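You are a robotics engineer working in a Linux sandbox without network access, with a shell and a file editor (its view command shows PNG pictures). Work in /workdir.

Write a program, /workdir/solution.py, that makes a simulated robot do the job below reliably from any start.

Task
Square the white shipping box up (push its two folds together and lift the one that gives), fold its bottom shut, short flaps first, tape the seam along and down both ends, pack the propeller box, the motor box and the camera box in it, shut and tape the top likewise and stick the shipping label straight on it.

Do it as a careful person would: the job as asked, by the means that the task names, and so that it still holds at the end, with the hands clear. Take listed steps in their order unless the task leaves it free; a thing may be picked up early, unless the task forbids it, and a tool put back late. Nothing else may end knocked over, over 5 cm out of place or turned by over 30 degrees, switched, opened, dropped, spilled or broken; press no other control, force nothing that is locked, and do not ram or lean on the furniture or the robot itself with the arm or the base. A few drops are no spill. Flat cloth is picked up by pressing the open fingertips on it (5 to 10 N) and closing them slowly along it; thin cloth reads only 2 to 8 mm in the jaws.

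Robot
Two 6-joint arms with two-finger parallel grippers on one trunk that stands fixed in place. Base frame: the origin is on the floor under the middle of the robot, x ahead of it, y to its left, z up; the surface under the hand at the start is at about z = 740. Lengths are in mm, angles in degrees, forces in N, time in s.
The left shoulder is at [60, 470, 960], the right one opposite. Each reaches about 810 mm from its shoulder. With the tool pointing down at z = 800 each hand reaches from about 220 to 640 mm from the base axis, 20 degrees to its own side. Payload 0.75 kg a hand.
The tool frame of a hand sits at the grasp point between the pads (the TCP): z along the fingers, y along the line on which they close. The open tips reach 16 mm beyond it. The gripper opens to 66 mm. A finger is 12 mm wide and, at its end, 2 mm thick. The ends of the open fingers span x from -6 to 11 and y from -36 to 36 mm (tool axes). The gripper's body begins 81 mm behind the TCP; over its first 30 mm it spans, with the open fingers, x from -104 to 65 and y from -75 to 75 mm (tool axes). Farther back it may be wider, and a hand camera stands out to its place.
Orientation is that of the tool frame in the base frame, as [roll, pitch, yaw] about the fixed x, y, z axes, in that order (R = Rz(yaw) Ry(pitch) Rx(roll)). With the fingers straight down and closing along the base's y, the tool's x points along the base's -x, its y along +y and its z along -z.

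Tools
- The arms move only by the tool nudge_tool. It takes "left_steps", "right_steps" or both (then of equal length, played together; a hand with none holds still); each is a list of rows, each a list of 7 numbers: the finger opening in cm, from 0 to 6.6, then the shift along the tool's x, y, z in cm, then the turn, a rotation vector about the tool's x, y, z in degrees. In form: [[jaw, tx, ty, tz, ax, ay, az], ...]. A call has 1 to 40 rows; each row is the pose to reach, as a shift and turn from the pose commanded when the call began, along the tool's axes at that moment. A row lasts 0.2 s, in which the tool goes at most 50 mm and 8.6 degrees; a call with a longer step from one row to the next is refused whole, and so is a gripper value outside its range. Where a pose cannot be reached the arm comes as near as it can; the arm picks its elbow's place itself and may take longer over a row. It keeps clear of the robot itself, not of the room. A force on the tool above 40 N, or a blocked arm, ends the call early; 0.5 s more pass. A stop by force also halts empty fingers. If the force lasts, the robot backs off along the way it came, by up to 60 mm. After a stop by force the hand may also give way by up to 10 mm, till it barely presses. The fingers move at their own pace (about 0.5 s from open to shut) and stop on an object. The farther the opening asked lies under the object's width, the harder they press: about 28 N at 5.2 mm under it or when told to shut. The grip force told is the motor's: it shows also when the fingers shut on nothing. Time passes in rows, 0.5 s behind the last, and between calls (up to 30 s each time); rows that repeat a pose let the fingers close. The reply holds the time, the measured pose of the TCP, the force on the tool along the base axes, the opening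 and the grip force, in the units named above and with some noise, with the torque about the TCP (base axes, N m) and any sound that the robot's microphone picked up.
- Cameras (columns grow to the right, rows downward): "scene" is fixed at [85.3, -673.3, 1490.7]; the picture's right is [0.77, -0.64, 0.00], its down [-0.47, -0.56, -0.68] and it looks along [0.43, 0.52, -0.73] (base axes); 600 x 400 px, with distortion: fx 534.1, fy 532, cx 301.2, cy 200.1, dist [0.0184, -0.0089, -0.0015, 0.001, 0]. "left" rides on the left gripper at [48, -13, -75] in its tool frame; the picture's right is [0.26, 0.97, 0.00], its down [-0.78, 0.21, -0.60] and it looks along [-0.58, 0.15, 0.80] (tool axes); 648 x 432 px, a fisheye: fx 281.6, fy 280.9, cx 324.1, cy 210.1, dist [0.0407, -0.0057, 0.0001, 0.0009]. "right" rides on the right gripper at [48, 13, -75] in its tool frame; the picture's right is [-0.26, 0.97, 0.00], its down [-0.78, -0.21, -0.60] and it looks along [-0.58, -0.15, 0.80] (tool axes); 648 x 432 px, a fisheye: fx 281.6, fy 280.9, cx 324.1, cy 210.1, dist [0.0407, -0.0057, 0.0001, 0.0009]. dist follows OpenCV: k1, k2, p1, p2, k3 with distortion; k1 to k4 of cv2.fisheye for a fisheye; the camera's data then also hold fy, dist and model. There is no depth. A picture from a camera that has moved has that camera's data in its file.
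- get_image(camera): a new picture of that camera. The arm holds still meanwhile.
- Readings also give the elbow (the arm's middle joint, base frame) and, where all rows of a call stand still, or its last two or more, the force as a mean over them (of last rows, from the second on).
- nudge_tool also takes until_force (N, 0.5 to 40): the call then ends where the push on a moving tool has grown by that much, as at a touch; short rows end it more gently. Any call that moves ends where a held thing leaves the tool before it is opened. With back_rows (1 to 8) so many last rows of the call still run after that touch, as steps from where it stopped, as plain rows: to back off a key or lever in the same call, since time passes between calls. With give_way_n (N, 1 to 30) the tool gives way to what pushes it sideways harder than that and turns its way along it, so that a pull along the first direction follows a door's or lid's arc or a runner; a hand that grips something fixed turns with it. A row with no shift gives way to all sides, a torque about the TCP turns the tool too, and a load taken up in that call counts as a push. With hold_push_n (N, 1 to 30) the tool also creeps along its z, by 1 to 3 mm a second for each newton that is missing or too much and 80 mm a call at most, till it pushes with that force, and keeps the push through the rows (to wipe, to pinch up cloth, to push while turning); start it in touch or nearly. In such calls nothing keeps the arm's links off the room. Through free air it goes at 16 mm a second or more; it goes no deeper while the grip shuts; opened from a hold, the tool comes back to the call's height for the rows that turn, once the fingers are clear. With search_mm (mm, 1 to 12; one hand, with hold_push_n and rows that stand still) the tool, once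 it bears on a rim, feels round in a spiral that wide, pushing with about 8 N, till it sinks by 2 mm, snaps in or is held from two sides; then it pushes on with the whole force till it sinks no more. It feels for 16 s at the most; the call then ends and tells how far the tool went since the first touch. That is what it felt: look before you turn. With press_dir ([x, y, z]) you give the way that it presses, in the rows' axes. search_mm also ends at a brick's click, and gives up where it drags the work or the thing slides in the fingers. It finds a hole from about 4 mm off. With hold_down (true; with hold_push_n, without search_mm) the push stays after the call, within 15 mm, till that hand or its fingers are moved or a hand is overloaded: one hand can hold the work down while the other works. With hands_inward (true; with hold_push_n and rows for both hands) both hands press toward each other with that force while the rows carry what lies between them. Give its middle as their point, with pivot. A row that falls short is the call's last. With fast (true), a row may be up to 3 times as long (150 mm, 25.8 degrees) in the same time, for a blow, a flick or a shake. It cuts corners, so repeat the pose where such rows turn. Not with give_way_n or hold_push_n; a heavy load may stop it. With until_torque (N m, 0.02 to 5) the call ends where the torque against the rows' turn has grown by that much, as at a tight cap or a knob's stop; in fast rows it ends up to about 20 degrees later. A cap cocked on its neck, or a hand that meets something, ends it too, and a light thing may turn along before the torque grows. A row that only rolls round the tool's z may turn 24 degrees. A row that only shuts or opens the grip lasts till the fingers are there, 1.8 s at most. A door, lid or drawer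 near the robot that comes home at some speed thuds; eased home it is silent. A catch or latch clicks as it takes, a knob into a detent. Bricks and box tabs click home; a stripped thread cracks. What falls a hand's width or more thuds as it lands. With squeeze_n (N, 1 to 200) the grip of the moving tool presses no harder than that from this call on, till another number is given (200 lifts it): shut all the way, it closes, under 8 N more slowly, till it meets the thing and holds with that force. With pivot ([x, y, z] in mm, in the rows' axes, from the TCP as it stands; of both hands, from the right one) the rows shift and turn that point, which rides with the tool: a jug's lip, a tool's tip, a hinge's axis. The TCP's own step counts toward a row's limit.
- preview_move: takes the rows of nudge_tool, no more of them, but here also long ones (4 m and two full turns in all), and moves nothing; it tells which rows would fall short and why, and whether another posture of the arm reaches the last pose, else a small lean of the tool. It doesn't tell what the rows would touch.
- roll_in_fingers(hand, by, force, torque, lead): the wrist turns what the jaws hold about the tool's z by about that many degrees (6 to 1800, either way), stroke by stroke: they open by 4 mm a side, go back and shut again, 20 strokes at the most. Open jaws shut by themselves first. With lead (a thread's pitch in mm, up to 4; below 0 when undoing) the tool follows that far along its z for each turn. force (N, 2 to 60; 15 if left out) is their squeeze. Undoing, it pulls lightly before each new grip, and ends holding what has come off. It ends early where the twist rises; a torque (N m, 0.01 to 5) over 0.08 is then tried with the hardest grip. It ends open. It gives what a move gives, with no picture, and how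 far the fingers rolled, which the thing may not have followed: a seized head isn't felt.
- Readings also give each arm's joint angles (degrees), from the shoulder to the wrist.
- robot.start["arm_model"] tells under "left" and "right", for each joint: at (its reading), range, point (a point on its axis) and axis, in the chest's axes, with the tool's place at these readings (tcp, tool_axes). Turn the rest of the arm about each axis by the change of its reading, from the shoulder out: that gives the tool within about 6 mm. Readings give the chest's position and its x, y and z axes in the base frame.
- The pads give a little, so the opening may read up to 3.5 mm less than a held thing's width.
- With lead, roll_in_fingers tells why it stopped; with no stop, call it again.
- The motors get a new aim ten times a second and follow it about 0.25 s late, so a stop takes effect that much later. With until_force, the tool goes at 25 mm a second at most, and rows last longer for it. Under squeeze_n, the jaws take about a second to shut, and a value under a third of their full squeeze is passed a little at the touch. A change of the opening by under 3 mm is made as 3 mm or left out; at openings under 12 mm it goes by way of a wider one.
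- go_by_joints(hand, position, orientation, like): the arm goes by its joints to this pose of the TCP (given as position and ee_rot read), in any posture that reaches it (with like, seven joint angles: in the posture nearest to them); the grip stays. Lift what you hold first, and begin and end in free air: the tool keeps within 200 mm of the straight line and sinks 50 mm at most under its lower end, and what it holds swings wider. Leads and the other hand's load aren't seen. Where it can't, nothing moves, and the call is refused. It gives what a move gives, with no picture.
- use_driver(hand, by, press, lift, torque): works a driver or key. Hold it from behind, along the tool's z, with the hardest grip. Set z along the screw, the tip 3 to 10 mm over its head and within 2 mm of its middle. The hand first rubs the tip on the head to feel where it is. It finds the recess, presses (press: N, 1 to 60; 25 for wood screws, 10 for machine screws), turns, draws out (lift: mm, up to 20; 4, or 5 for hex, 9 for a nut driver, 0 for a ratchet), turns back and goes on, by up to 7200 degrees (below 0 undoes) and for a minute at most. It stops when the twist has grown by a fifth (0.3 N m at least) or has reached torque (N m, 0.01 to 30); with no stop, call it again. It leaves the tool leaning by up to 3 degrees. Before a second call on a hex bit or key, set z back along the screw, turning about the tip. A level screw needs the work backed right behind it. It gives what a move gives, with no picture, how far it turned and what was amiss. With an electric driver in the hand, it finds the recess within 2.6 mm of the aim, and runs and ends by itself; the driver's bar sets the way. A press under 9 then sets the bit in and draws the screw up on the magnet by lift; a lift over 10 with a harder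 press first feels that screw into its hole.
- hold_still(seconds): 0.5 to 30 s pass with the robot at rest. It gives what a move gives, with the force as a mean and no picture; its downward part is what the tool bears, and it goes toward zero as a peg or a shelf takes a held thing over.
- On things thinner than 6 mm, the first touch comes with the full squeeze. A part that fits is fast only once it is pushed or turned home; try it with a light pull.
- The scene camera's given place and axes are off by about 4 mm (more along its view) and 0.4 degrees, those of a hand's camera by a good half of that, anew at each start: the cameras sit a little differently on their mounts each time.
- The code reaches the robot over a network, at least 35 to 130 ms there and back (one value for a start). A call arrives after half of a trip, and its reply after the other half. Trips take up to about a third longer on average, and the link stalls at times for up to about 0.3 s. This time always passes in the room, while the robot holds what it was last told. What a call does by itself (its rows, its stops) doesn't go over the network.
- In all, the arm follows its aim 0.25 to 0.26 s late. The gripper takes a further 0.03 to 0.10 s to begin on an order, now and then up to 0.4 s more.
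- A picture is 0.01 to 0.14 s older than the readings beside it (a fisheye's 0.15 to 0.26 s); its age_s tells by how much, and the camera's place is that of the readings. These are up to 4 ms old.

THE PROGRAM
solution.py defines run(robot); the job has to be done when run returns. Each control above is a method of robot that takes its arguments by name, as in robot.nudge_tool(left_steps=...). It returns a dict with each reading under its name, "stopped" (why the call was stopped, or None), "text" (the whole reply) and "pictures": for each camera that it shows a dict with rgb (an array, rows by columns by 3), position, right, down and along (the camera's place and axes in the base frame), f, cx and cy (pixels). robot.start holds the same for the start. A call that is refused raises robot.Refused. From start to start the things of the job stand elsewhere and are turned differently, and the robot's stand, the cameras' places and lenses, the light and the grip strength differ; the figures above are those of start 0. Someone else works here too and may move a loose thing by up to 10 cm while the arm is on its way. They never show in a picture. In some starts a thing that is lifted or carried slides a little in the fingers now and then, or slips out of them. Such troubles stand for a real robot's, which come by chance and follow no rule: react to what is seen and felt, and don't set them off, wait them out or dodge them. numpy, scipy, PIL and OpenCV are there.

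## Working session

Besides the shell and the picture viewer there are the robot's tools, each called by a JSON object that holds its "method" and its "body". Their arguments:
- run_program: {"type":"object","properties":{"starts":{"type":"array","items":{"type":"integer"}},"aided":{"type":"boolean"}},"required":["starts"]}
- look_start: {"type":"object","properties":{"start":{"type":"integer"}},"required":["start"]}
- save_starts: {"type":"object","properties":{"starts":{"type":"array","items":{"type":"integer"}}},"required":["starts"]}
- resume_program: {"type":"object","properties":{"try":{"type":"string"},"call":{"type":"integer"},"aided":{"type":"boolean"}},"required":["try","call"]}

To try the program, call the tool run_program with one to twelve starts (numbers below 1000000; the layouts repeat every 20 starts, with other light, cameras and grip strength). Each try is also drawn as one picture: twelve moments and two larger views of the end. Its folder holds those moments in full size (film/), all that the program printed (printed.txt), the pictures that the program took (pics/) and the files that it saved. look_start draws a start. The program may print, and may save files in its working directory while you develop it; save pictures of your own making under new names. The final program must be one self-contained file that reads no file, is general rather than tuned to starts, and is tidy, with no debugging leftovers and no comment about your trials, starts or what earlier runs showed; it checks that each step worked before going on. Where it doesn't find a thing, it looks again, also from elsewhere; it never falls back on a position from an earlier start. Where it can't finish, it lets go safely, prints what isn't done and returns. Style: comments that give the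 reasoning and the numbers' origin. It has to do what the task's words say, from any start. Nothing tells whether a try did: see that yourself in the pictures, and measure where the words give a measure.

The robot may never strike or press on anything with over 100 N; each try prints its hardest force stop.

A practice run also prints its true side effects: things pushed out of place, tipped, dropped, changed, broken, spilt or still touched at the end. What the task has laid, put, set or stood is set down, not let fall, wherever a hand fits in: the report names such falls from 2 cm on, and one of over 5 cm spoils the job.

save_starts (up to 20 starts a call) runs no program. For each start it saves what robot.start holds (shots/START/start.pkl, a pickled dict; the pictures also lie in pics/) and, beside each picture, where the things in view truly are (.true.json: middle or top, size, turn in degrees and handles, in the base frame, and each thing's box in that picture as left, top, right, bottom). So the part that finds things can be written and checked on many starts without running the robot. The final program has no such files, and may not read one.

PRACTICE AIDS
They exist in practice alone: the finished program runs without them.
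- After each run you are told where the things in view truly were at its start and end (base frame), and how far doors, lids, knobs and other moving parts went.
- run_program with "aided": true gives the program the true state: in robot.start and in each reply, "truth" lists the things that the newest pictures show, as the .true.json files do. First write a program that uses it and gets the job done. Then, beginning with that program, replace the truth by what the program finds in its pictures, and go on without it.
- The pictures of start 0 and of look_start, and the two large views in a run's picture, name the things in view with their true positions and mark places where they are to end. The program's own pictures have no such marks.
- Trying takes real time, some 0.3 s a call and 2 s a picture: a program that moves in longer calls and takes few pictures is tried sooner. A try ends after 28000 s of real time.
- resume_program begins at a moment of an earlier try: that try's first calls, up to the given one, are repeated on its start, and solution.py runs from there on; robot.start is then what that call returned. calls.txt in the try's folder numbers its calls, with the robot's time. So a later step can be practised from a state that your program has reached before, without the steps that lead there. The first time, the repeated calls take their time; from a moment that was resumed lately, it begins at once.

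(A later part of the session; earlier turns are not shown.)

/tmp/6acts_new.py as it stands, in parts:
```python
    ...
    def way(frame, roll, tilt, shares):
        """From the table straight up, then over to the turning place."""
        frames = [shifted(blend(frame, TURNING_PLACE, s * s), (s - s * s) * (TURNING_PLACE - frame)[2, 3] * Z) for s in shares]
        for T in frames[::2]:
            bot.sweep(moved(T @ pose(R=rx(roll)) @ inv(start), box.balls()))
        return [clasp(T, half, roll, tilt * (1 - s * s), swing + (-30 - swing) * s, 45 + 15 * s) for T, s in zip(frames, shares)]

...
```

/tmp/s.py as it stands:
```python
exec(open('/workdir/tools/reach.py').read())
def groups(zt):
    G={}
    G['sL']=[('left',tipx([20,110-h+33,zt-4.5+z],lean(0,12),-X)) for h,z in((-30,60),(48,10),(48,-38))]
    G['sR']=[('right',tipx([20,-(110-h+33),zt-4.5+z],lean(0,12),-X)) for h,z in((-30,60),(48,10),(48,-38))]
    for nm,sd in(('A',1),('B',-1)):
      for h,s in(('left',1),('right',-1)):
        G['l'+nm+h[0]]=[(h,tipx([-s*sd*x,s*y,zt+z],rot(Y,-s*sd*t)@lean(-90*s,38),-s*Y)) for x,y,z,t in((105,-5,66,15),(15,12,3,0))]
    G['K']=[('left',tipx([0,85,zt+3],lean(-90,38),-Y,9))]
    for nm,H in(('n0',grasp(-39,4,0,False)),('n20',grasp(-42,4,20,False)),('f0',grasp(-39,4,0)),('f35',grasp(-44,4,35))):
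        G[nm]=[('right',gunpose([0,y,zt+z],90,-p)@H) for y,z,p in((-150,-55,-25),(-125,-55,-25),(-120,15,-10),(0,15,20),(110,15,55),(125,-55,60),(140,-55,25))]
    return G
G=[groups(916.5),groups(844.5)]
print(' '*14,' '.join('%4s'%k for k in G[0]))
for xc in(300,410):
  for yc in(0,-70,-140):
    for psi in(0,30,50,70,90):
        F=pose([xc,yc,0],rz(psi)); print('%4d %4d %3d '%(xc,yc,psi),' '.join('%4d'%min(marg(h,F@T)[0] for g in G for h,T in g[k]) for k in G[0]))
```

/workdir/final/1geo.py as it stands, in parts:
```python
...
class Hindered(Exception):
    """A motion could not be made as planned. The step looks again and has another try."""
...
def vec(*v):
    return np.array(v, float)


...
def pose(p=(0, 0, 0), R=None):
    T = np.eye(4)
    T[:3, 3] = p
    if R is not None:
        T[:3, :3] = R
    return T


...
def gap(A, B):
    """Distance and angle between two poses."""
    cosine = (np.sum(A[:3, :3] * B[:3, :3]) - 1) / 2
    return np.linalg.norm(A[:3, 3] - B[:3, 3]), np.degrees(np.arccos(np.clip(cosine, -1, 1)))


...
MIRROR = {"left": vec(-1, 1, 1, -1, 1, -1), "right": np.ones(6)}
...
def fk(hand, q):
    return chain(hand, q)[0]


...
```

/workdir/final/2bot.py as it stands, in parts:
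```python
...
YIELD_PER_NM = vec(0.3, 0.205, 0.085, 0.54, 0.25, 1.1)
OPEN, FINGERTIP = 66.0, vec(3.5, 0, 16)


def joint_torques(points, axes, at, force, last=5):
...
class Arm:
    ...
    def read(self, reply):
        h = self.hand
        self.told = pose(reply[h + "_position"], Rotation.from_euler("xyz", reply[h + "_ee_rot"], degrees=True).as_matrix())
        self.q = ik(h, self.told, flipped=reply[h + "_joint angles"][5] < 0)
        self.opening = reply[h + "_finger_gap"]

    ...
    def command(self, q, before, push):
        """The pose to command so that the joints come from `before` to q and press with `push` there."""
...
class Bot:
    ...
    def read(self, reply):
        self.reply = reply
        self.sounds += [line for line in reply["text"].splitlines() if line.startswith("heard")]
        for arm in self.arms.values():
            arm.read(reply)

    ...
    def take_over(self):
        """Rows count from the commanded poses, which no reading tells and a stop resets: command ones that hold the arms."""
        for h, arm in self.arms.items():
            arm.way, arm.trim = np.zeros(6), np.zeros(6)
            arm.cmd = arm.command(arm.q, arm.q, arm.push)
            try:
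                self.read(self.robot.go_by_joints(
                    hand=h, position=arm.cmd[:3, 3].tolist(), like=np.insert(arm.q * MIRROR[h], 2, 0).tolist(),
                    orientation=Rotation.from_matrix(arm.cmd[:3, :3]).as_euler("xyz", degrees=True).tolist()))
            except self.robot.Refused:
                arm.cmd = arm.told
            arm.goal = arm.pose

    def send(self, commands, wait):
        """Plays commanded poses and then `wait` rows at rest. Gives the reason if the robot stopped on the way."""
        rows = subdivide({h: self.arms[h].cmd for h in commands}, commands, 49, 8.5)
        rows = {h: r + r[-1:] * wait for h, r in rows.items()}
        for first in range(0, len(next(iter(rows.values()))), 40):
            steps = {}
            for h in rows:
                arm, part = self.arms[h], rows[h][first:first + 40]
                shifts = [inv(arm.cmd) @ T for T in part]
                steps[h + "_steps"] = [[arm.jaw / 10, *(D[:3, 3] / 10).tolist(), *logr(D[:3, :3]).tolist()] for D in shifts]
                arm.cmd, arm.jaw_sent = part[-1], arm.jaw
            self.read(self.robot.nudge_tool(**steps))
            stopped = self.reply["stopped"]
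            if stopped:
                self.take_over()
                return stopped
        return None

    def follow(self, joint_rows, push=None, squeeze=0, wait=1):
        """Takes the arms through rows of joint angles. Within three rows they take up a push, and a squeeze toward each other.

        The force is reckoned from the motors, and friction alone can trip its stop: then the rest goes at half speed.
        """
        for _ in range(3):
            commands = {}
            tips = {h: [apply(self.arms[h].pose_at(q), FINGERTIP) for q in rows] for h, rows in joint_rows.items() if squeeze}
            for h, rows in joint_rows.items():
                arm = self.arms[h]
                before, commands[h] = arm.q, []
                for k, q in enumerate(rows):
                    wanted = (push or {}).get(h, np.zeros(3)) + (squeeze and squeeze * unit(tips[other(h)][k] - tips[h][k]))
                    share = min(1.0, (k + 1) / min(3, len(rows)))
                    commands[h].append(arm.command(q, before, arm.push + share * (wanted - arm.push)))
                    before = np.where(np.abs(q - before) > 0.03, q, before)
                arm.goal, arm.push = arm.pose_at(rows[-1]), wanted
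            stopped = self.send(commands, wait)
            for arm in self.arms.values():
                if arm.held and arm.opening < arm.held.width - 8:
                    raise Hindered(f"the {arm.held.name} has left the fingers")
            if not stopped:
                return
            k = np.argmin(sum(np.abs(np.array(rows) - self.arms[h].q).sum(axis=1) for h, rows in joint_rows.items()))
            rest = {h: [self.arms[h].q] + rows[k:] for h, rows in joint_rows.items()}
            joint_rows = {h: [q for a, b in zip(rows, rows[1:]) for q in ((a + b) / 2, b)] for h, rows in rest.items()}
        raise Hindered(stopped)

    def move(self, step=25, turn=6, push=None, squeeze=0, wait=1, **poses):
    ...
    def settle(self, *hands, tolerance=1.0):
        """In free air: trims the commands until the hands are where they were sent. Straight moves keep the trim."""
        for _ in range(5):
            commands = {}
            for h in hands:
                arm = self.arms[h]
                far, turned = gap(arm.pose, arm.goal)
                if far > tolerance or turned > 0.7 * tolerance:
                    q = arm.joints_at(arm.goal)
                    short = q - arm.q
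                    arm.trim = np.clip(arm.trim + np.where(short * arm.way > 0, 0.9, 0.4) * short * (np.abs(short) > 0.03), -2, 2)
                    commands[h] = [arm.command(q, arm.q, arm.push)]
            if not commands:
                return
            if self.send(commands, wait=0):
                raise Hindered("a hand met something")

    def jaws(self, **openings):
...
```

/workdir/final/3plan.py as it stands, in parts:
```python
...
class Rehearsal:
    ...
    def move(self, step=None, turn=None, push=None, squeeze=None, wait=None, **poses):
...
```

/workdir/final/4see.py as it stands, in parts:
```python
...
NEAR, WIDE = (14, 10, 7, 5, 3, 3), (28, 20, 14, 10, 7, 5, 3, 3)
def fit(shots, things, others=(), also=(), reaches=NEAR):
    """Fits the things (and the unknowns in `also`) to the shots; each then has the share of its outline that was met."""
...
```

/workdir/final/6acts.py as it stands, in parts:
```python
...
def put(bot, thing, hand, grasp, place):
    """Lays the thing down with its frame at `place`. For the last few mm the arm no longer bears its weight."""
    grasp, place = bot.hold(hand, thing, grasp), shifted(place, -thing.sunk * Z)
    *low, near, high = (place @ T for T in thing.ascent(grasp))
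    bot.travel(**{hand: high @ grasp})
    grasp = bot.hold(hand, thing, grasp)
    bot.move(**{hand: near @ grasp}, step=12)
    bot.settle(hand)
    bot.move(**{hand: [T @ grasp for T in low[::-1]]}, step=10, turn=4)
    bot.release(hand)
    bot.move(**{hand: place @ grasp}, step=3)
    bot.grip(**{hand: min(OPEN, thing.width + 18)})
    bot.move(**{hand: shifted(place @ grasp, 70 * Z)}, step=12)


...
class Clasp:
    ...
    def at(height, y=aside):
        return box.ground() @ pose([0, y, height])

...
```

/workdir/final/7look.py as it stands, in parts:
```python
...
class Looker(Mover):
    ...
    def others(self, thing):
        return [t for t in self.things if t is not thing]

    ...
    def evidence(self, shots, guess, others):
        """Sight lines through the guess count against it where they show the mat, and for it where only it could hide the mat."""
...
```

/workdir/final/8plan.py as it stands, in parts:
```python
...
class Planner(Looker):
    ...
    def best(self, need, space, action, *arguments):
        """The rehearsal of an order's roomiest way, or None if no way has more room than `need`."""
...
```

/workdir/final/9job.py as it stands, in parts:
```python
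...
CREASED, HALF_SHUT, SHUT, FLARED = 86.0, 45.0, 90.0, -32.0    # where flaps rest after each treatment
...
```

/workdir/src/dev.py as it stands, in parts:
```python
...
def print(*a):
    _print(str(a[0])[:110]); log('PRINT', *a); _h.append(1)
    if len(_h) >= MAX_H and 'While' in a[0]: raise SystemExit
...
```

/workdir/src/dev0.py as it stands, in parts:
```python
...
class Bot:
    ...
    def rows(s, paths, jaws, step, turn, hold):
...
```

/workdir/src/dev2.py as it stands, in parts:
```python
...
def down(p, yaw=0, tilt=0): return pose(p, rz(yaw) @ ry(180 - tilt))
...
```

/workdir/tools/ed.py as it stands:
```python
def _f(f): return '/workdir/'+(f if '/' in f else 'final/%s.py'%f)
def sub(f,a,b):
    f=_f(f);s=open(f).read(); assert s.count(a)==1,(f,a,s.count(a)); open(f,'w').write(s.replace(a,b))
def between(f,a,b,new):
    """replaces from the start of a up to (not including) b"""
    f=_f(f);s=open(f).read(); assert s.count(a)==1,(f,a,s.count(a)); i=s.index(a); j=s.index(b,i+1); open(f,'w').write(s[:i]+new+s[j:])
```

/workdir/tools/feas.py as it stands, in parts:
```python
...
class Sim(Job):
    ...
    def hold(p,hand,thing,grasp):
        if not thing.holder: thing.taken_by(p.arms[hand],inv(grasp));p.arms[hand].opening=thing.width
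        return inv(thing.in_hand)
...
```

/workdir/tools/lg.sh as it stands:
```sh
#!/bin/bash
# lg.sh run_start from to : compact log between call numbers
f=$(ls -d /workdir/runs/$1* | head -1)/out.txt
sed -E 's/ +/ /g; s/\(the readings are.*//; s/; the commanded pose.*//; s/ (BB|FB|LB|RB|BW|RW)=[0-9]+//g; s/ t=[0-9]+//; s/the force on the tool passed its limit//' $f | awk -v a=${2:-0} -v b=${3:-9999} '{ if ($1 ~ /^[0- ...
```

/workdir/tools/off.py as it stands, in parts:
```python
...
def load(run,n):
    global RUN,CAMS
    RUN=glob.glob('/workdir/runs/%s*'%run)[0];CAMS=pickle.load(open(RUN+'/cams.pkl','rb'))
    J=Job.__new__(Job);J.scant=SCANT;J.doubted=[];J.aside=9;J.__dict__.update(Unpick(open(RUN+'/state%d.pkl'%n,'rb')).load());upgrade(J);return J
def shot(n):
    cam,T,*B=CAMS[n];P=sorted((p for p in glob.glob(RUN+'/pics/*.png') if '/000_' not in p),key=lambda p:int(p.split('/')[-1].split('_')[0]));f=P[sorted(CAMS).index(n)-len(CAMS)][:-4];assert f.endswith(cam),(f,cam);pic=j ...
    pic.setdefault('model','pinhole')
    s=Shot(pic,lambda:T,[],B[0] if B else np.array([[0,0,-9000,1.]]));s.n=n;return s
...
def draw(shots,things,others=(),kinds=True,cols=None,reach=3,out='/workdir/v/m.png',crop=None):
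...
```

```bash
cd /workdir && grep "   j" runs/160_start44/out.txt | cut -c1-420; cat v/fa_all.txt
```

```text
   j 826 [12.4, 7.5, 0.0, 83.7, 10.4, 90.0, -109.7] [437.3, -349.8, 1047.0] []
   j 827 [12.4, 7.5, 0.0, 83.6, 10.3, 90.0, -109.7] [437.0, -350.3, 1047.4] []
   j 828 [-34.4, 25.3, 0.0, 95.9, -1.6, 59.4, -48.3] [417.9, -720.3, 850.4] []
   j 830 [-34.4, 29.0, 0.0, 96.1, -1.9, 55.2, -49.6] [421.7, -724.3, 821.2] []
   j 831 [-34.5, 29.2, 0.0, 95.7, -1.2, 55.1, -50.2] [424.8, -724.0, 821.4] []
   j 832 [-34.5, 29.3, 0.0, 95.6, -1.4, 55.6, -50.2] [423.4, -723.9, 821.6] []
   j 834 [-34.2, 34.5, 0.0, 96.9, -2.2, 48.9, -49.4] [423.1, -723.8, 775.5] []
   j 835 [-34.4, 34.5, 0.0, 97.0, -1.7, 48.7, -50.0] [423.3, -723.6, 775.2] []
   j 837 [-34.2, 26.2, 0.0, 94.4, -1.6, 59.8, -50.1] [423.7, -722.9, 850.2] []
   j 839 [-11.9, 20.9, 0.0, 106.0, 3.9, 34.0, -15.3] [519.6, -558.7, 850.8] []
   j 841 [-13.0, 21.2, 0.0, 118.8, 50.3, 8.3, -62.3] [522.7, -554.1, 825.3] ["right hand out of reach, approached as far as the arm can: row 3 (row 3: the arm can't take that pose from this posture; short by 3.0 mm and 2.0 degrees)"]
   j 842 [-13.7, 21.9, 0.0, 122.3, 69.9, 7.3, -81.4] [504.7, -553.4, 807.4] []
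   j 843 [-13.5, 21.9, 0.0, 122.3, 69.3, 7.1, -80.6] [504.6, -552.7, 807.0] []
   j 844 [-13.8, 21.9, 0.0, 122.3, 68.7, 7.4, -80.7] [504.2, -553.8, 806.7] []
   j 845 [-13.7, 21.9, 0.0, 122.2, 68.2, 7.4, -80.0] [504.1, -553.4, 806.5] []
   j 846 [-13.7, 21.9, 0.0, 122.2, 68.2, 7.4, -79.9] [504.1, -553.3, 806.4] []
   j 847 [-13.6, 26.6, 0.0, 122.3, 118.0, 7.0, -130.8] [507.1, -556.1, 781.4] []
   j 848 [-13.9, 27.1, 0.0, 123.2, 128.0, 8.0, -140.3] [503.4, -556.9, 776.4] []
   j 849 [-14.0, 27.7, 0.0, 123.2, 130.5, 8.0, -142.5] [501.9, -558.3, 772.0] []
   j 850 [-13.4, 18.8, 0.0, 119.4, 36.3, 11.5, -47.5] [512.8, -553.3, 834.1] []
   j 851 [-36.5, 34.8, 0.0, 41.2, 5.9, 112.4, -110.5] [458.6, -741.3, 1048.4] []
   j 852 [-36.5, 34.8, 0.0, 41.1, 5.9, 112.5, -110.5] [458.7, -741.4, 1048.4] []
   j 853 [-36.5, 35.1, 0.0, 40.6, 5.5, 112.8, -110.5] [458.0, -742.5, 1048.3] []
   j 857 [-36.5, 35.2, 0.0, 40.5, 5.5, 112.9, -110.5] [458.2, -742.5, 1048.4] []
   j 858 [-34.0, 42.9, 0.0, 21.4, 5.2, 125.5, -105.7] [469.1, -728.4, 1072.8] ['right hand out of reach, approached as far as the arm can: row 1 (row 1: joint 5 at its end (1 is at the shoulder); short by 4.0 mm and 0.0 degrees)']
20 54s park:p pick:6[l55] park:c slide:18 carry:28 carry:29 carry:17 carry:22
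21 51s park:p park:m pick:8[l40] park:c slide:24 carry:28 carry:29 carry:17 carry:22 shove:21
22 117s park:p slide:-0 open_:-0 park:m stand:-3 carry:46 carry:31 carry:28 carry:19
23 80s park:p park:c slide:25 park:m carry:24 carry:16 carry:19 carry:16
24 40s pick:7[r22] park:p park:p park:m slide:21 carry:28 carry:16 park:c carry:22 carry:22 shove:19
25 39s park:c slide:15 carry:28 carry:26 carry:22 pick:2 carry:22
26 55s park:p[r40] park:m slide:18 park:c carry:20 carry:16 carry:18 pick:7 carry:22
27 35s park:m[r55] park:c slide:38 carry:28 carry:29 park:c carry:23 pick:4 carry:22
28 42s park:p park:m slide:14 carry:28 carry:29 carry:17 carry:22
29 40s park:p[r40] park:m slide:33 carry:28 carry:29 carry:17 pick:2 carry:22
30 60s park:p park:m slide:16 carry:28 park:c carry:27 carry:24 carry:22
31 34s park:p slide:34 carry:28 carry:29 carry:60 pick:3 carry:22
32 55s park:p park:c slide:15 park:m carry:28 carry:29 carry:17 carry:22 shove:22
33 38s[l55] park:p park:m slide:37 carry:28 carry:29 park:c carry:34 NOPARK:c pick:4[l55] park:c carry:22
34 34s park:p slide:24 carry:28 carry:29 park:m carry:55 pick:1 carry:22
35 70s park:p slide:26 carry:28 carry:29 carry:17 carry:33
36 60s park:m[l40] park:c slide:12 carry:28 carry:29 carry:17 carry:22 shove:35
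37 37s[r40] park:p park:p park:m slide:17 carry:28 carry:29 carry:60 carry:22
38 50s park:p park:m park:c slide:10 open_:7 slide:20 carry:28 carry:28 pick:6 carry:21 carry:22 pick:6 shove:19
39 55s[r55] park:p park:m slide:15 park:p carry:19 carry:9 creas:6 shove:15 park:c carry:30 NOPARK:c park:c carry:29
```

```bash
cd /workdir && grep -c "out of reach" runs/*/out.txt | grep -v ":0" | tail -20; grep -h "out of reach" runs/*/out.txt runs/*/printed.txt | cut -c1-260 | tail -20; tail -22 runs/160_start44/calls.txt
```

```text
runs/016_start10/out.txt:1
runs/021_start10/out.txt:3
runs/022_start10/out.txt:15
runs/054_start10/out.txt:5
runs/084_start23/out.txt:4
runs/087_start25/out.txt:9
runs/098_start41/out.txt:1
runs/137_start50/out.txt:7
runs/141_start52/out.txt:1
runs/141_start55/out.txt:1
runs/142_start54/out.txt:6
runs/145_start44/out.txt:1
runs/159_start44/out.txt:2
runs/160_start44/out.txt:4
  call 681 STOP  ["right hand out of reach, approached as far as the arm can: row 3 (row 3: the arm can't take that pose from this posture;"]
  call 1032 STOP  ["left hand out of reach, approached as far as the arm can: row 20 (row 20: the arm would meet the robot's body; short by "]
  call 1097 STOP  ["left hand out of reach, approached as far as the arm can: row 1 (row 1: the arm would meet the robot's body; short by 5."]
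  call 1098 STOP  ["left hand out of reach, approached as far as the arm can: row 1 (row 1: the arm would meet the robot's body; short by 6."]
  call 1099 STOP  ["left hand out of reach, approached as far as the arm can: row 1 (row 1: the arm would meet the robot's body; short by 6."]
  call 1100 STOP  ["left hand out of reach, approached as far as the arm can: row 1 (row 1: the arm would meet the robot's body; short by 5."]
  call 1158 STOP  ["left hand out of reach, approached as far as the arm can: row 1 (row 1: the arm would meet the robot's body; short by 15"]
  call 362 STOP  ["left hand out of reach, approached as far as the arm can: row 1 (row 1: the arm can't take that pose from this posture; "]
  call 839 STOP  ["right hand out of reach, approached as far as the arm can: row 4 (row 4: the arm can't take that pose from this posture;"]
  call 856 STOP  ['right hand out of reach, approached as far as the arm can: row 2 (row 2: joint 5 at its end (1 is at the shoulder); shor']
  call 841 STOP  ["right hand out of reach, approached as far as the arm can: row 3 (row 3: the arm can't take that pose from this posture;"]
   j 841 [-13.0, 21.2, 0.0, 118.8, 50.3, 8.3, -62.3] [522.7, -554.1, 825.3] ["right hand out of reach, approached as far as the arm can: row 3 (row 3: the arm can't take that pose from this posture; short by 3.0 mm and 2.0 degrees)"]
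  call 858 STOP  ['right hand out of reach, approached as far as the arm can: row 1 (row 1: joint 5 at its end (1 is at the shoulder); shor']
   j 858 [-34.0, 42.9, 0.0, 21.4, 5.2, 125.5, -105.7] [469.1, -728.4, 1072.8] ['right hand out of reach, approached as far as the arm can: row 1 (row 1: joint 5 at its end (1 is at the shoulder); short by 4.0 mm and 0.0 degrees)']
call 7 STOP None ['right hand out of reach, approached as far as the arm can: row 20 (row 20: joint 6 at its end (1 is at the shoulder); short by 3.0 mm and 5.0 degrees)']
call 9 STOP None ['right hand out of reach, approached as far as the arm can: row 4 (row 4: joint 6 at its end (1 is at the shoulder); short by 6.0 mm and 8.0 degrees)']
call 11 STOP None ['right hand out of reach, approached as far as the arm can: row 1 (row 1: joint 5, 6 at its end (1 is at the shoulder); short by 20.0 mm and 0.0 degrees)']
call 13 STOP None ['right hand out of reach, approached as far as the arm can: row 1 (row 1: joint 5, 6 at its end (1 is at the shoulder); short by 14.0 mm and 6.0 degrees)']
call 17 STOP  ['right hand out of reach, approached as far as the arm can: row 11 (row 11: joint 6 at its end (1 is at the shoulder); short by 16.0 mm and 1.0 degrees)']
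call 21 STOP  ['right hand out of reach, approached as far as the arm can: row 2 (row 2: joint 6 at its end (1 is at the shoulder); short by 17.0 mm and 0.0 degrees)']
837 1420.2 s nudge_tool
838 1420.3 s get_image
839 1423.4 s nudge_tool
840 1423.5 s get_image
841 1424.8 s nudge_tool
842 1425.8 s nudge_tool
843 1426.6 s nudge_tool
844 1427.4 s nudge_tool
845 1428.2 s nudge_tool
846 1429.0 s nudge_tool
847 1430.6 s nudge_tool
848 1432.0 s nudge_tool
849 1433.4 s nudge_tool
850 1435.6 s nudge_tool
851 1439.1 s nudge_tool
852 1440.1 s nudge_tool
853 1441.5 s nudge_tool
854 1441.6 s get_image
855 1441.7 s get_image
856 1441.8 s get_image
857 1443.2 s nudge_tool
858 1444.2 s nudge_tool
```

```bash
cd /workdir && for r in 137_start50 141_start52 141_start55 142_start54 145_start44; do echo == $r; grep -B2 -A1 "out of reach" runs/$r/out.txt | cut -c1-190 | head -24; done
```

```text
== 137_start50
  531 flip shippi room 15 (50, -30) [333.  -45.   75.   87.3]
   {'lat': 7, 'hang': 25} 24 -160 180 179 179 end 180 {'r': '0,40', 'l': '-7,42'} [-3. 11. 52.] yaw -0.5 []
  call 555 STOP  ["right hand out of reach, approached as far as the arm can: row 2 (row 2: the arm would meet the robot's body; short by 1"]
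  call 556 STOP  ["right hand out of reach, approached as far as the arm can: row 1 (row 1: the arm would meet the robot's body; short by 9"]
   back -179 -179 -178 -178 -178 end 180 {'r': '4,98', 'l': '-1,66'} [ 0. 11. 52.] yaw 0.6 []
--
   back 179 179 -160 -168 -179 end -180 {'r': '6,99', 'l': '4,56'} [ 8.  8. 53.] yaw -1.5 []
  call 699 STOP stopped in row 4 (left hand): the force on the tool passed its limit at 40 N (the readings are from  []
  call 706 STOP  ["right hand out of reach, approached as far as the arm can: row 1 (row 1: the arm would meet the robot's body; short by 9"]
   back 180 -178 -179 -179 -179 end 180 {'r': '3,82', 'l': '-2,48'} [-0. 11. 53.] yaw 1.2 []
  call 727 STOP  ["right hand out of reach, approached as far as the arm can: row 1 (row 1: the arm would meet the robot's body; short by 5"]
  call 728 STOP  ["right hand out of reach, approached as far as the arm can: row 1 (row 1: the arm would meet the robot's body; short by 6"]
  call 729 STOP  ["right hand out of reach, approached as far as the arm can: row 1 (row 1: the arm would meet the robot's body; short by 5"]
  call 730 STOP  ["right hand out of reach, approached as far as the arm can: row 1 (row 1: the arm would meet the robot's body; short by 4"]
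PRINT While trying to turn the box over: the box is not between the hands.
== 141_start52
         -8 left q4 [409.  11. 862.] [-53.  32. 109. 171.  27.  91.]
         -6 right stretch [529. -86. 914.]
  call 911 STOP  ['right hand out of reach, approached as far as the arm can: row 6 (row 6: the arm is stretched; short by 10.0 mm and 1.0 ']
    share (5, 2, 8) 54 0.72
== 141_start55
   678 hold tape gun  [ 425.  -672.4  831.5] 3.7 met 0.66 | off [-2.  -0.4  6.5] yaw 3.0 tilt 24 moved [-1.4  0.  -0.9] [  0.  -20.3   0. ]
   680 hold tape gun  [ 486.6 -486.1  832.1] 5.8 met 0.51 | off [-5.4 -1.1  6.1] yaw 6.0 tilt 24 moved [ 0.  0. -3.] [  0.  -17.1   0. ]
  call 681 STOP  ["right hand out of reach, approached as far as the arm can: row 3 (row 3: the arm can't take that pose from this posture;"]
   696 look tape gun  [ 480.6 -486.   769. ] 6.6 met 0.80 | off [0.6 2.  0. ] yaw 5.0 tilt 0
== 142_start54
   MODE 18 (0, 60, 0) off [  2.3 -23.2] -0.1 (room 10) [-0.2  1.4] 0.2 (room 11)
   MODE 18 (0, 60, 30) off [ 3.9 -3.6] 0.5 (room 13) [ 4.4 -6.3] 0.5 (room 11)
  call 1032 STOP  ["left hand out of reach, approached as far as the arm can: row 20 (row 20: the arm would meet the robot's body; short by "]
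   MODE 12 (90, 60, -45) off [3.9 1.7] -3.1 (room -2) [ 4.2 -3.9] -3.5 (room 1)
  call 1097 STOP  ["left hand out of reach, approached as far as the arm can: row 1 (row 1: the arm would meet the robot's body; short by 5."]
  call 1098 STOP  ["left hand out of reach, approached as far as the arm can: row 1 (row 1: the arm would meet the robot's body; short by 6."]
  call 1099 STOP  ["left hand out of reach, approached as far as the arm can: row 1 (row 1: the arm would meet the robot's body; short by 6."]
  call 1100 STOP  ["left hand out of reach, approached as far as the arm can: row 1 (row 1: the arm would meet the robot's body; short by 5."]
   MODE 18 (90, 60, -45) off [4.2 0.5] -3.0 (room -2) [3.7 0.1] -3.3 (room 2)
  call 1158 STOP  ["left hand out of reach, approached as far as the arm can: row 1 (row 1: the arm would meet the robot's body; short by 15"]
   MODE 12 (90, 60, -30) off [1.3 0.6] -2.2 (room -2) [-2.4  3.8] -1.6 (room -0)
== 145_start44
    heard 328:rip 348:snap
PRINT While trying to tape the bottom: the box gives way to the tape gun.
  call 362 STOP  ["left hand out of reach, approached as far as the arm can: row 1 (row 1: the arm can't take that pose from this posture; "]
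  364 put tape g room 47 ()
```

```bash
cd /workdir && cat > solution.py <<'E'
def run(robot):
    def show(r, tag):
        print(tag, r['t'], r['right_position'], r['right_ee_rot'], r['stopped'], [l[:330] for l in r['text'].split('\n') if 'reach' in l])
    show(robot.start, 'start')
    # tool x is base -x
    out = [[6.6, -2.0 * k, 0, 0, 0, 0, 0] for k in range(1, 19)]
    show(robot.nudge_tool(right_steps=out + out[::-1] + [[6.6, 0, 0, 0, 0, 0, 0]] * 2), 'out and back')
    show(robot.nudge_tool(right_steps=[[6.6, 0, 0, 0, 0, 0, 0]] * 3), 'still')
    show(robot.nudge_tool(right_steps=[[6.6, 2.5 * k, 0, 0, 0, 0, 0] for k in range(1, 5)]), 'back 100')
    show(robot.nudge_tool(right_steps=[[6.6, -4.5 * k, 0, 0, 0, 0, 0] for k in range(1, 9)]), 'out 360')
    show(robot.nudge_tool(right_steps=[[6.6, 2.5 * k, 0, 0, 0, 0, 0] for k in range(1, 5)]), 'back 100')
E
```

```text
(no output)
```

{"method": "run_program", "body": {"starts": [0], "aided": true}}

```text
start 0: the program ran to its end; ended at 8 s after 5 calls; force stops 0; side effects: none; picture: runs/161_start0/film.png
truly, at the start (base frame, mm): white shipping box middle [444.0, -165.0, 742.0], turned -98.0 degrees; propeller box middle [374.0, 52.0, 755.0], turned -94.0 degrees; white shipping box inside top [400.0, -158.0, 818.0], turned -98.0 degrees; motor box middle [264.0, 161.0, 760.0], turned 46.0 degrees; camera box middle [236.0, -9.0, 757.0], turned -100.0 degrees; shipping label middle [492.0, 113.0, 815.0], turned -78.0 degrees; label feeder middle [518.0, 119.0, 777.0], turned -78.0 degrees; white shipping box back bottom flap middle [334.0, -300.0, 751.0], turned to 0.0 degrees (shut 90.0, open 0.0); white shipping box right bottom flap middle [333.0, -335.0, 744.0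], turned to -0.0 degrees (shut 90.0, open 0.0); white shipping box back wall middle [422.0, -313.0, 751.0], turned to 178.0 degrees (shut 90.0, open 0.0); white shipping box front bottom flap middle [357.0, -152.0, 742.0], turned to 0.0 degrees (shut 90.0, open 0.0); white shipping box left bottom flap middle [366.0, -117.0, 748.0], turned to 0.0 degrees (shut 90.0, open 0.0); white shipping box right wall middle [417.0, -348.0, 744.0], turned to 2.0 degrees (shut 90.0, open 0.0); white shipping box left wall middle [450.0, -130.0, 748.0], turned to 2.0 degrees (shut 90.0, open 0.0); white shipping box back top flap middle [510.0, -326.0, 751.0], turned to 0.0 degrees (shut 90.0, open 0.0); white shipping box right top flap middle [501.0, -360.0, 744.0], turned to -0.0 degrees (shut 90.0, open 0.0)
truly, at the end (base frame, mm): white shipping box middle [444.0, -165.0, 742.0], turned -98.0 degrees; propeller box middle [374.0, 52.0, 755.0], turned -94.0 degrees; white shipping box inside top [400.0, -158.0, 818.0], turned -98.0 degrees; motor box middle [264.0, 161.0, 760.0], turned 46.0 degrees; camera box middle [236.0, -9.0, 757.0], turned -100.0 degrees; shipping label middle [492.0, 113.0, 815.0], turned -78.0 degrees; white shipping box back wall middle [422.0, -313.0, 751.0], turned to 178.0 degrees (shut 90.0, open 0.0); label feeder middle [518.0, 119.0, 777.0], turned -78.0 degrees; white shipping box back bottom flap middle [334.0, -300.0, 751.0], turned to 0.0 degrees (shut 90.0, open 0.0); white shipping box back top flap middle [510.0, -326.0, 751.0], turned to 0.0 degrees (shut 90.0, open 0.0); white shipping box right wall middle [417.0, -348.0, 744.0], turned to 2.0 degrees (shut 90.0, open 0.0); white shipping box left wall middle [450.0, -130.0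, 748.0], turned to 2.0 degrees (shut 90.0, open 0.0); white shipping box right bottom flap middle [333.0, -335.0, 744.0], turned to -0.0 degrees (shut 90.0, open 0.0); white shipping box right top flap middle [501.0, -360.0, 744.0], turned to -0.0 degrees (shut 90.0, open 0.0); white shipping box front bottom flap middle [357.0, -152.0, 742.0], turned to 0.0 degrees (shut 90.0, open 0.0); white shipping box front top flap middle [532.0, -178.0, 742.0], turned to 0.0 degrees (shut 90.0, open 0.0)
truly, parts that move: white shipping box back bottom flap turns from 90 (shut) to 0 (open) degrees: 0 at the start, 0 to 0 on the way, 0 at the end; white shipping box right bottom flap turns from 90 (shut) to 0 (open) degrees: -0 at the start, -0 to -0 on the way, -0 at the end; white shipping box back wall turns from 90 (shut) to 0 (open) degrees: 178 at the start, 178 to 178 on the way, 178 at the end; white shipping box front bottom flap turns from 90 (shut) to 0 (open) degrees: 0 at the start, 0 to 0 on the way, 0 at the end; white shipping box left bottom flap turns from 90 (shut) to 0 (open) degrees: 0 at the start, 0 to 0 on the way, 0 at the end; white shipping box right wall turns from 90 (shut) to 0 (open) degrees: 2 at the start, 2 to 2 on the way, 2 at the end; white shipping box left wall turns from 90 (shut) to 0 (open) degrees: 2 at the start, 2 to 2 on the way, 2 at the end; white shipping box back top flap turns from 90 (shut) to 0 (open) degrees: 0 at the start, 0 to 0 on the way, 0 at the end
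start 0.0 [335.5, -249.7, 1073.4] [-179.7, -0.4, 180.0] None []
out and back 2.6 [526.8, -249.1, 1074.1] [180.0, -0.4, 179.9] None ['right hand out of reach, approached as far as the arm can: row 10 (row 10: the arm is stretched; short by 9.0 mm and 0.0 degrees)']
still 3.8 [527.1, -249.5, 1074.1] [180.0, -0.4, 179.9] None []
back 100 5.3 [432.5, -249.5, 1062.5] [-179.2, -1.8, -180.0] None []
out 360 6.8 [528.0, -250.6, 1074.1] [179.9, -0.4, 179.9] None ['right hand out of reach, approached as far as the arm can: row 3 (row 3: the arm is stretched; short by 38.0 mm and 0.0 degrees)']
back 100 8.4 [431.2, -251.6, 1062.7] [-179.2, -1.8, 180.0] None []
```

```bash
cd /workdir && python3 - <<'E'
exec(open('/workdir/tools/ed.py').read())
sub('2bot','''            arm.cmd = arm.command(arm.q, arm.q, arm.push)
            try:
                self.read(self.robot.go_by_joints(
                    hand=h, position=arm.cmd[:3, 3].tolist(), like=np.insert(arm.q * MIRROR[h], 2, 0).tolist(),
                    orientation=Rotation.from_matrix(arm.cmd[:3, :3]).as_euler("xyz", degrees=True).tolist()))
            except self.robot.Refused:
                arm.cmd = arm.told
            arm.goal = arm.pose
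''','''            for arm.cmd in (arm.command(arm.q, arm.q, arm.push), arm.told):
                with contextlib.suppress(self.robot.Refused):
                    self.read(self.robot.go_by_joints(
                        hand=h, position=arm.cmd[:3, 3].tolist(), like=np.insert(arm.q * MIRROR[h], 2, 0).tolist(),
                        orientation=Rotation.from_matrix(arm.cmd[:3, :3]).as_euler("xyz", degrees=True).tolist()))
                    break
            arm.goal = arm.pose
''')
sub('2bot','''            stopped = self.reply["stopped"]
            if stopped:
''','''            # A row that the arm cannot quite reach ends the call too, but only the text tells of it.
            stopped = self.reply["stopped"] or OUT_OF_REACH in self.reply["text"] and OUT_OF_REACH
            if stopped:
''')
sub('2bot','''OPEN, FINGERTIP = 66.0, vec(3.5, 0, 16)
''','''OPEN, FINGERTIP = 66.0, vec(3.5, 0, 16)
OUT_OF_REACH = "out of reach"
''')
sub('2bot','''        The force is reckoned from the motors, and friction alone can trip its stop: then the rest goes at half speed.
        """
        for _ in range(3):
''','''        The force is reckoned from the motors, and friction alone can trip its stop: then the rest goes at half speed.
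        After a row that is just out of reach, it goes on with the next one.
        """
        stops = 0
        while all(joint_rows.values()):
''')
sub('2bot','''            rest = {h: [self.arms[h].q] + rows[k:] for h, rows in joint_rows.items()}
            joint_rows = {h: [q for a, b in zip(rows, rows[1:]) for q in ((a + b) / 2, b)] for h, rows in rest.items()}
        raise Hindered(stopped)
''','''            if stopped == OUT_OF_REACH and all(gap(self.arms[h].told, fk(h, rows[k]))[0] < 18 for h, rows in joint_rows.items()):
                joint_rows = {h: rows[k + 1:] for h, rows in joint_rows.items()}
                continue
            stops += 1
            if stops == 3:
                raise Hindered(stopped)
            rest = {h: [self.arms[h].q] + rows[k:] for h, rows in joint_rows.items()}
            joint_rows = {h: [q for a, b in zip(rows, rows[1:]) for q in ((a + b) / 2, b)] for h, rows in rest.items()}
''')
sub('2bot','''            if not commands:
                return
            if self.send(commands, wait=0):
                raise Hindered("a hand met something")
''','''            stopped = commands and self.send(commands, wait=0)
            if not commands or stopped == OUT_OF_REACH:
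                return
            if stopped:
                raise Hindered("a hand met something")
''')
sub('6acts','''    grasp = bot.hold(hand, thing, grasp)
    bot.move(**{hand: near @ grasp}, step=12)
''','''    # It may have slid on the way. If it has turned between the pads again, it will turn back as it touches down.
    grasp = pose(bot.hold(hand, thing, grasp)[:3, 3], grasp[:3, :3])
    bot.move(**{hand: near @ grasp}, step=12)
''')
E
sed -n 1,30p final/1geo.py; grep -n "follow(" final/*.py
```

```text
"""Squares up the flat shipping box, shuts and tapes its bottom, packs it, shuts and tapes its top and labels it.

Lengths are in mm, angles in degrees, forces in N. Poses are 4 x 4 matrices in the base frame.
"""
import collections
import contextlib
import copy
import functools
import itertools

import cv2
import numpy as np
from scipy.spatial.transform import Rotation

X, Y, Z = np.eye(3)
HANDS = ("left", "right")
TABLE = 740.0


class Hindered(Exception):
    """A motion could not be made as planned. The step looks again and has another try."""


class NoRoom(Hindered):
    """No way was found that has room enough."""


class GiveUp(Exception):
    """A step cannot be done."""

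final/2bot.py:132:    def follow(self, joint_rows, push=None, squeeze=0, wait=1):
final/2bot.py:170:        self.follow({h: [self.arms[h].joints_at(T) for T in rows[h]] for h in rows}, push, squeeze, wait)
final/3plan.py:289:            self.follow({h: rows[1:] + [goals[h]]})
```

```bash
cd /workdir && python3 - <<'E'
exec(open('/workdir/tools/ed.py').read())
sub('2bot','''            for arm.cmd in (arm.command(arm.q, arm.q, arm.push), arm.told):
                with contextlib.suppress(self.robot.Refused):
                    self.read(self.robot.go_by_joints(
                        hand=h, position=arm.cmd[:3, 3].tolist(), like=np.insert(arm.q * MIRROR[h], 2, 0).tolist(),
                        orientation=Rotation.from_matrix(arm.cmd[:3, :3]).as_euler("xyz", degrees=True).tolist()))
                    break
''','''            for T in (arm.command(arm.q, arm.q, arm.push), arm.told):
                arm.cmd = T
                with contextlib.suppress(self.robot.Refused):
                    self.read(self.robot.go_by_joints(
                        hand=h, position=T[:3, 3].tolist(), like=np.insert(arm.q * MIRROR[h], 2, 0).tolist(),
                        orientation=Rotation.from_matrix(T[:3, :3]).as_euler("xyz", degrees=True).tolist()))
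                    break
''')
E
W=170 tools/lg.sh 145_start44 | sed -n '/tape the bottom/,$p' | head -50; cat tools/why.py
```

```text
STEP 290 tape the bottom cpu=41
 290 pick tape g room 39 ()
 306 tape shippi room 22 (66, 0)
 heard 328:rip 348:snap
PRINT While trying to tape the bottom: the box gives way to the tape gun.
 call 362 STOP ["left hand out of reach, approached as far as the arm can: row 1 (row 1: the arm can't take that pose from this posture; "]
 364 put tape g room 47 ()
 365 hold tape gun [ 164.4 3.3 1139.8] -42.4 met 0.75 | off [-1.6 -2.7 1.8] yaw -43.0 tilt 87 moved [-12.9 0. -5.9] [ 0. -9.4 0. ]
 383 look on flaps [339. -1. 4.3 87.5] fl [90. 90. 92. 92.] met 0.61 | off [-0.7 2.6 -0.5] yaw -86.0 tilt 90 FB=-7 FT=8 LW=87
 tape ........####... ............... ..................................... facing 0.73 -0.67
 share (5, 2, 8) 54 0.00
 share (5, 2, 8) 14 0.00
 share (5, 2, 8) 14 0.14
STEP 393 tape the bottom cpu=45
 393 pick tape g room 40 ()
 call 406 STOP stopped in row 19 (right hand): the held thing left the tool
PRINT While trying to tape the bottom: the tape gun has left the fingers.
 416 look on flaps [339.2 -1.5 4.2 87.5] fl [90. 90. 92. 92.] met 0.62 | off [-0.5 2.1 -0.5] yaw -86.0 tilt 90 FB=-7 FT=8 LW=87
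 421 look tape gun roll [ 372.1 -707.7 788. ] -11.9 met 0.63 | off [1.1 0.3 2. ] yaw -14.0 tilt 90
 tape ........####... ............... ..................................... facing 0.68 -0.67
 share (5, 2, 8) 54 0.00
 share (5, 2, 8) 14 0.00
 share (5, 2, 8) 14 0.14
STEP 431 lay the tape gun ready cpu=77
 431 topple tape g room 84 (15, 0)
 441 look tape gun [ 323.1 -812.4 769. ] -35.8 met 0.65 | off [3.1 3.6 0. ] yaw -37.0 tilt 0
STEP 441 lay the tape gun ready cpu=81
 441 pick tape g room 2 ()
 pick room 2
 2 right things [ 281. -803. 813.] 36 [ 353. -853. 809.]
 38 right body [ 281. -803. 813.] 38 [ 198. -743. 802.]
 456 put tape g room 61 ()
 457 hold tape gun [ 321.9 -812.7 843.6] -35.4 met 0.43 | off [ 3.9 0.3 17.6] yaw -35.0 tilt 24 moved [0. 0. 0.] [0. 0. 0.]
 459 hold tape gun [ 436.3 -701.2 832.4] 9.7 met 0.59 | off [1.3 2.8 4.4] yaw 9.0 tilt 25 moved [0.1 0. 1.3] [ 0. -22.1 0. ]
 471 look tape gun [ 441.3 -698.2 769. ] 10.3 met 0.76 | off [0.3 4.8 0. ] yaw 9.0 tilt 0
STEP 471 tape the bottom cpu=82
 471 pick tape g room 39 ()
 488 tape shippi NO ROOM
PRINT While trying to tape the bottom: no room to tape the shipping box.
 488 put tape g room 49 ()
 503 look on flaps [339.3 -1.5 4.2 87.6] fl [90. 90. 91. 92.] met 0.61 | off [-0.5 2.1 -0.5] yaw -86.0 tilt 90 FB=-7 FT=8 LW=87
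 tape ........####... ............... ..................................... facing 0.67 -0.66
 share (5, 2, 8) 54 0.00
 share (5, 2, 8) 14 0.00
 share (5, 2, 8) 14 0.14
STEP 513 tape the bottom cpu=111
 513 pick tape g room 39 ()
 527 tape shippi NO ROOM
PRINT While trying to tape the bottom: no room to tape the shipping box.
 527 put tape g room 49 ()
"""why(J, space, action, *args): lists the tightest constraints of a rehearsal"""
def why(J, space, action, *args, top=4, print=print):
    rec=[]; orig=Rehearsal.travel
    def travel(self, **poses):
        for h,T in poses.items():
            arm=self.arms[h]; q=arm.joints_at(T); balls=true_balls(arm,q,self.jaw[h],self.load[h]); body=balls[:LINK_BALLS+len(HAND_BALLS)]
            def worst(sp,b):
                g=[sp.gap(x[None]) for x in b]; k=int(np.argmin(g)); return g[k],k,b[k,:3].round()
            stretch=REACH-np.linalg.norm(T[:3,3]-HAND*T[:3,2]-SHOULDER[h]); lim=np.minimum(Q_MAX-q,np.where(np.arange(6)==2,99,np.where(np.arange(6)==4,np.interp(q[4], [0, 8, 108], [-7, 0, 300])/3,q-Q_MIN)))
            p=T[:3,3].round()
            rec.append((stretch,h,'stretch',p)); rec.append((3*lim.min(),h,'q%d'%(lim.argmin()+1),p,q.round()))
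            g,k,b=worst(self.space,balls); rec.append((g+5,h,'things',p,k,b))
            g,k,b=worst(BODY,balls); rec.append((g+5,h,'body',p,k,b))
            g,k,b=worst(BODY,arm_balls(h,q,self.jaw[h])); rec.append((g+5,h,'body read',p,k,b))
            rec.append((FEET.gap(balls[LINK_BALLS:])+5,h,'feet',p)); rec.append(((body[:,2]-body[:,3]).min()-TABLE+15,h,'table',p))
        orig(self,**poses)
        if len(self.balls)==2: rec.append((10+apart(*self.balls.values()),'both','apart',*[T[:3,3].round() for T in self.at.values()]))
    Rehearsal.travel=travel
    try: r=J.rehearse(space,-999,action,*args)
    finally: Rehearsal.travel=orig
    print(action.__name__,'room %.0f'%r.room); seen=set()
    for x in sorted(rec,key=lambda x:x[0]):
        if x[1:3] not in seen and len(seen)<top: seen.add(x[1:3]); print('   %.0f'%x[0],*x[1:])
```

```bash
cd /workdir && cat > /tmp/a.py <<'E'
exec(open('/workdir/tools/off.py').read())
J=load('145_start44',393)
shots=[shot(n) for n in sorted(CAMS) if 379<=n<=383]
print([s.n for s in shots])
box=J.box; others=J.others(box); best=[]
for fl in [SHUT]+[[CREASED,CREASED,*l] for l in itertools.product((45,0),repeat=2)]:
    g=box.at(flaps=fl); fit(shots,[g],others,reaches=WIDE)
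    e=J.evidence(shots,g,others); print(fl,g.where.value,g.flaps.value,'%.2f'%g.met,e); best.append((e,g))
draw(shots,[max(best,key=lambda p:p[0])[1]],others,kinds=False,cols=2)
E
rm -f v/m.png; python3 /tmp/a.py
```

```text
[381, 382, 383]
90.0 [339.   -0.9   4.3  87.6] [89.9 90.1 92.1 91.7] 0.61 2385.3587223587224
[86.0, 86.0, 45, 45] [339.   -1.2   4.3  87.3] [85.8 86.  51.2 45.1] 0.56 2356.0671936758895
[86.0, 86.0, 45, 0] [338.7  -1.    4.3  87.3] [89.2 86.  51.3 -6.1] 0.69 2393.6146788990827
[86.0, 86.0, 0, 45] [338.6  -1.1   4.3  87.5] [85.8 86.   0.3 45.1] 0.34 2103.6626746506986
[86.0, 86.0, 0, 0] [338.7  -1.2   4.4  87.4] [89.3 85.9  0.2 -5.9] 0.45 2138.3345724907063
```

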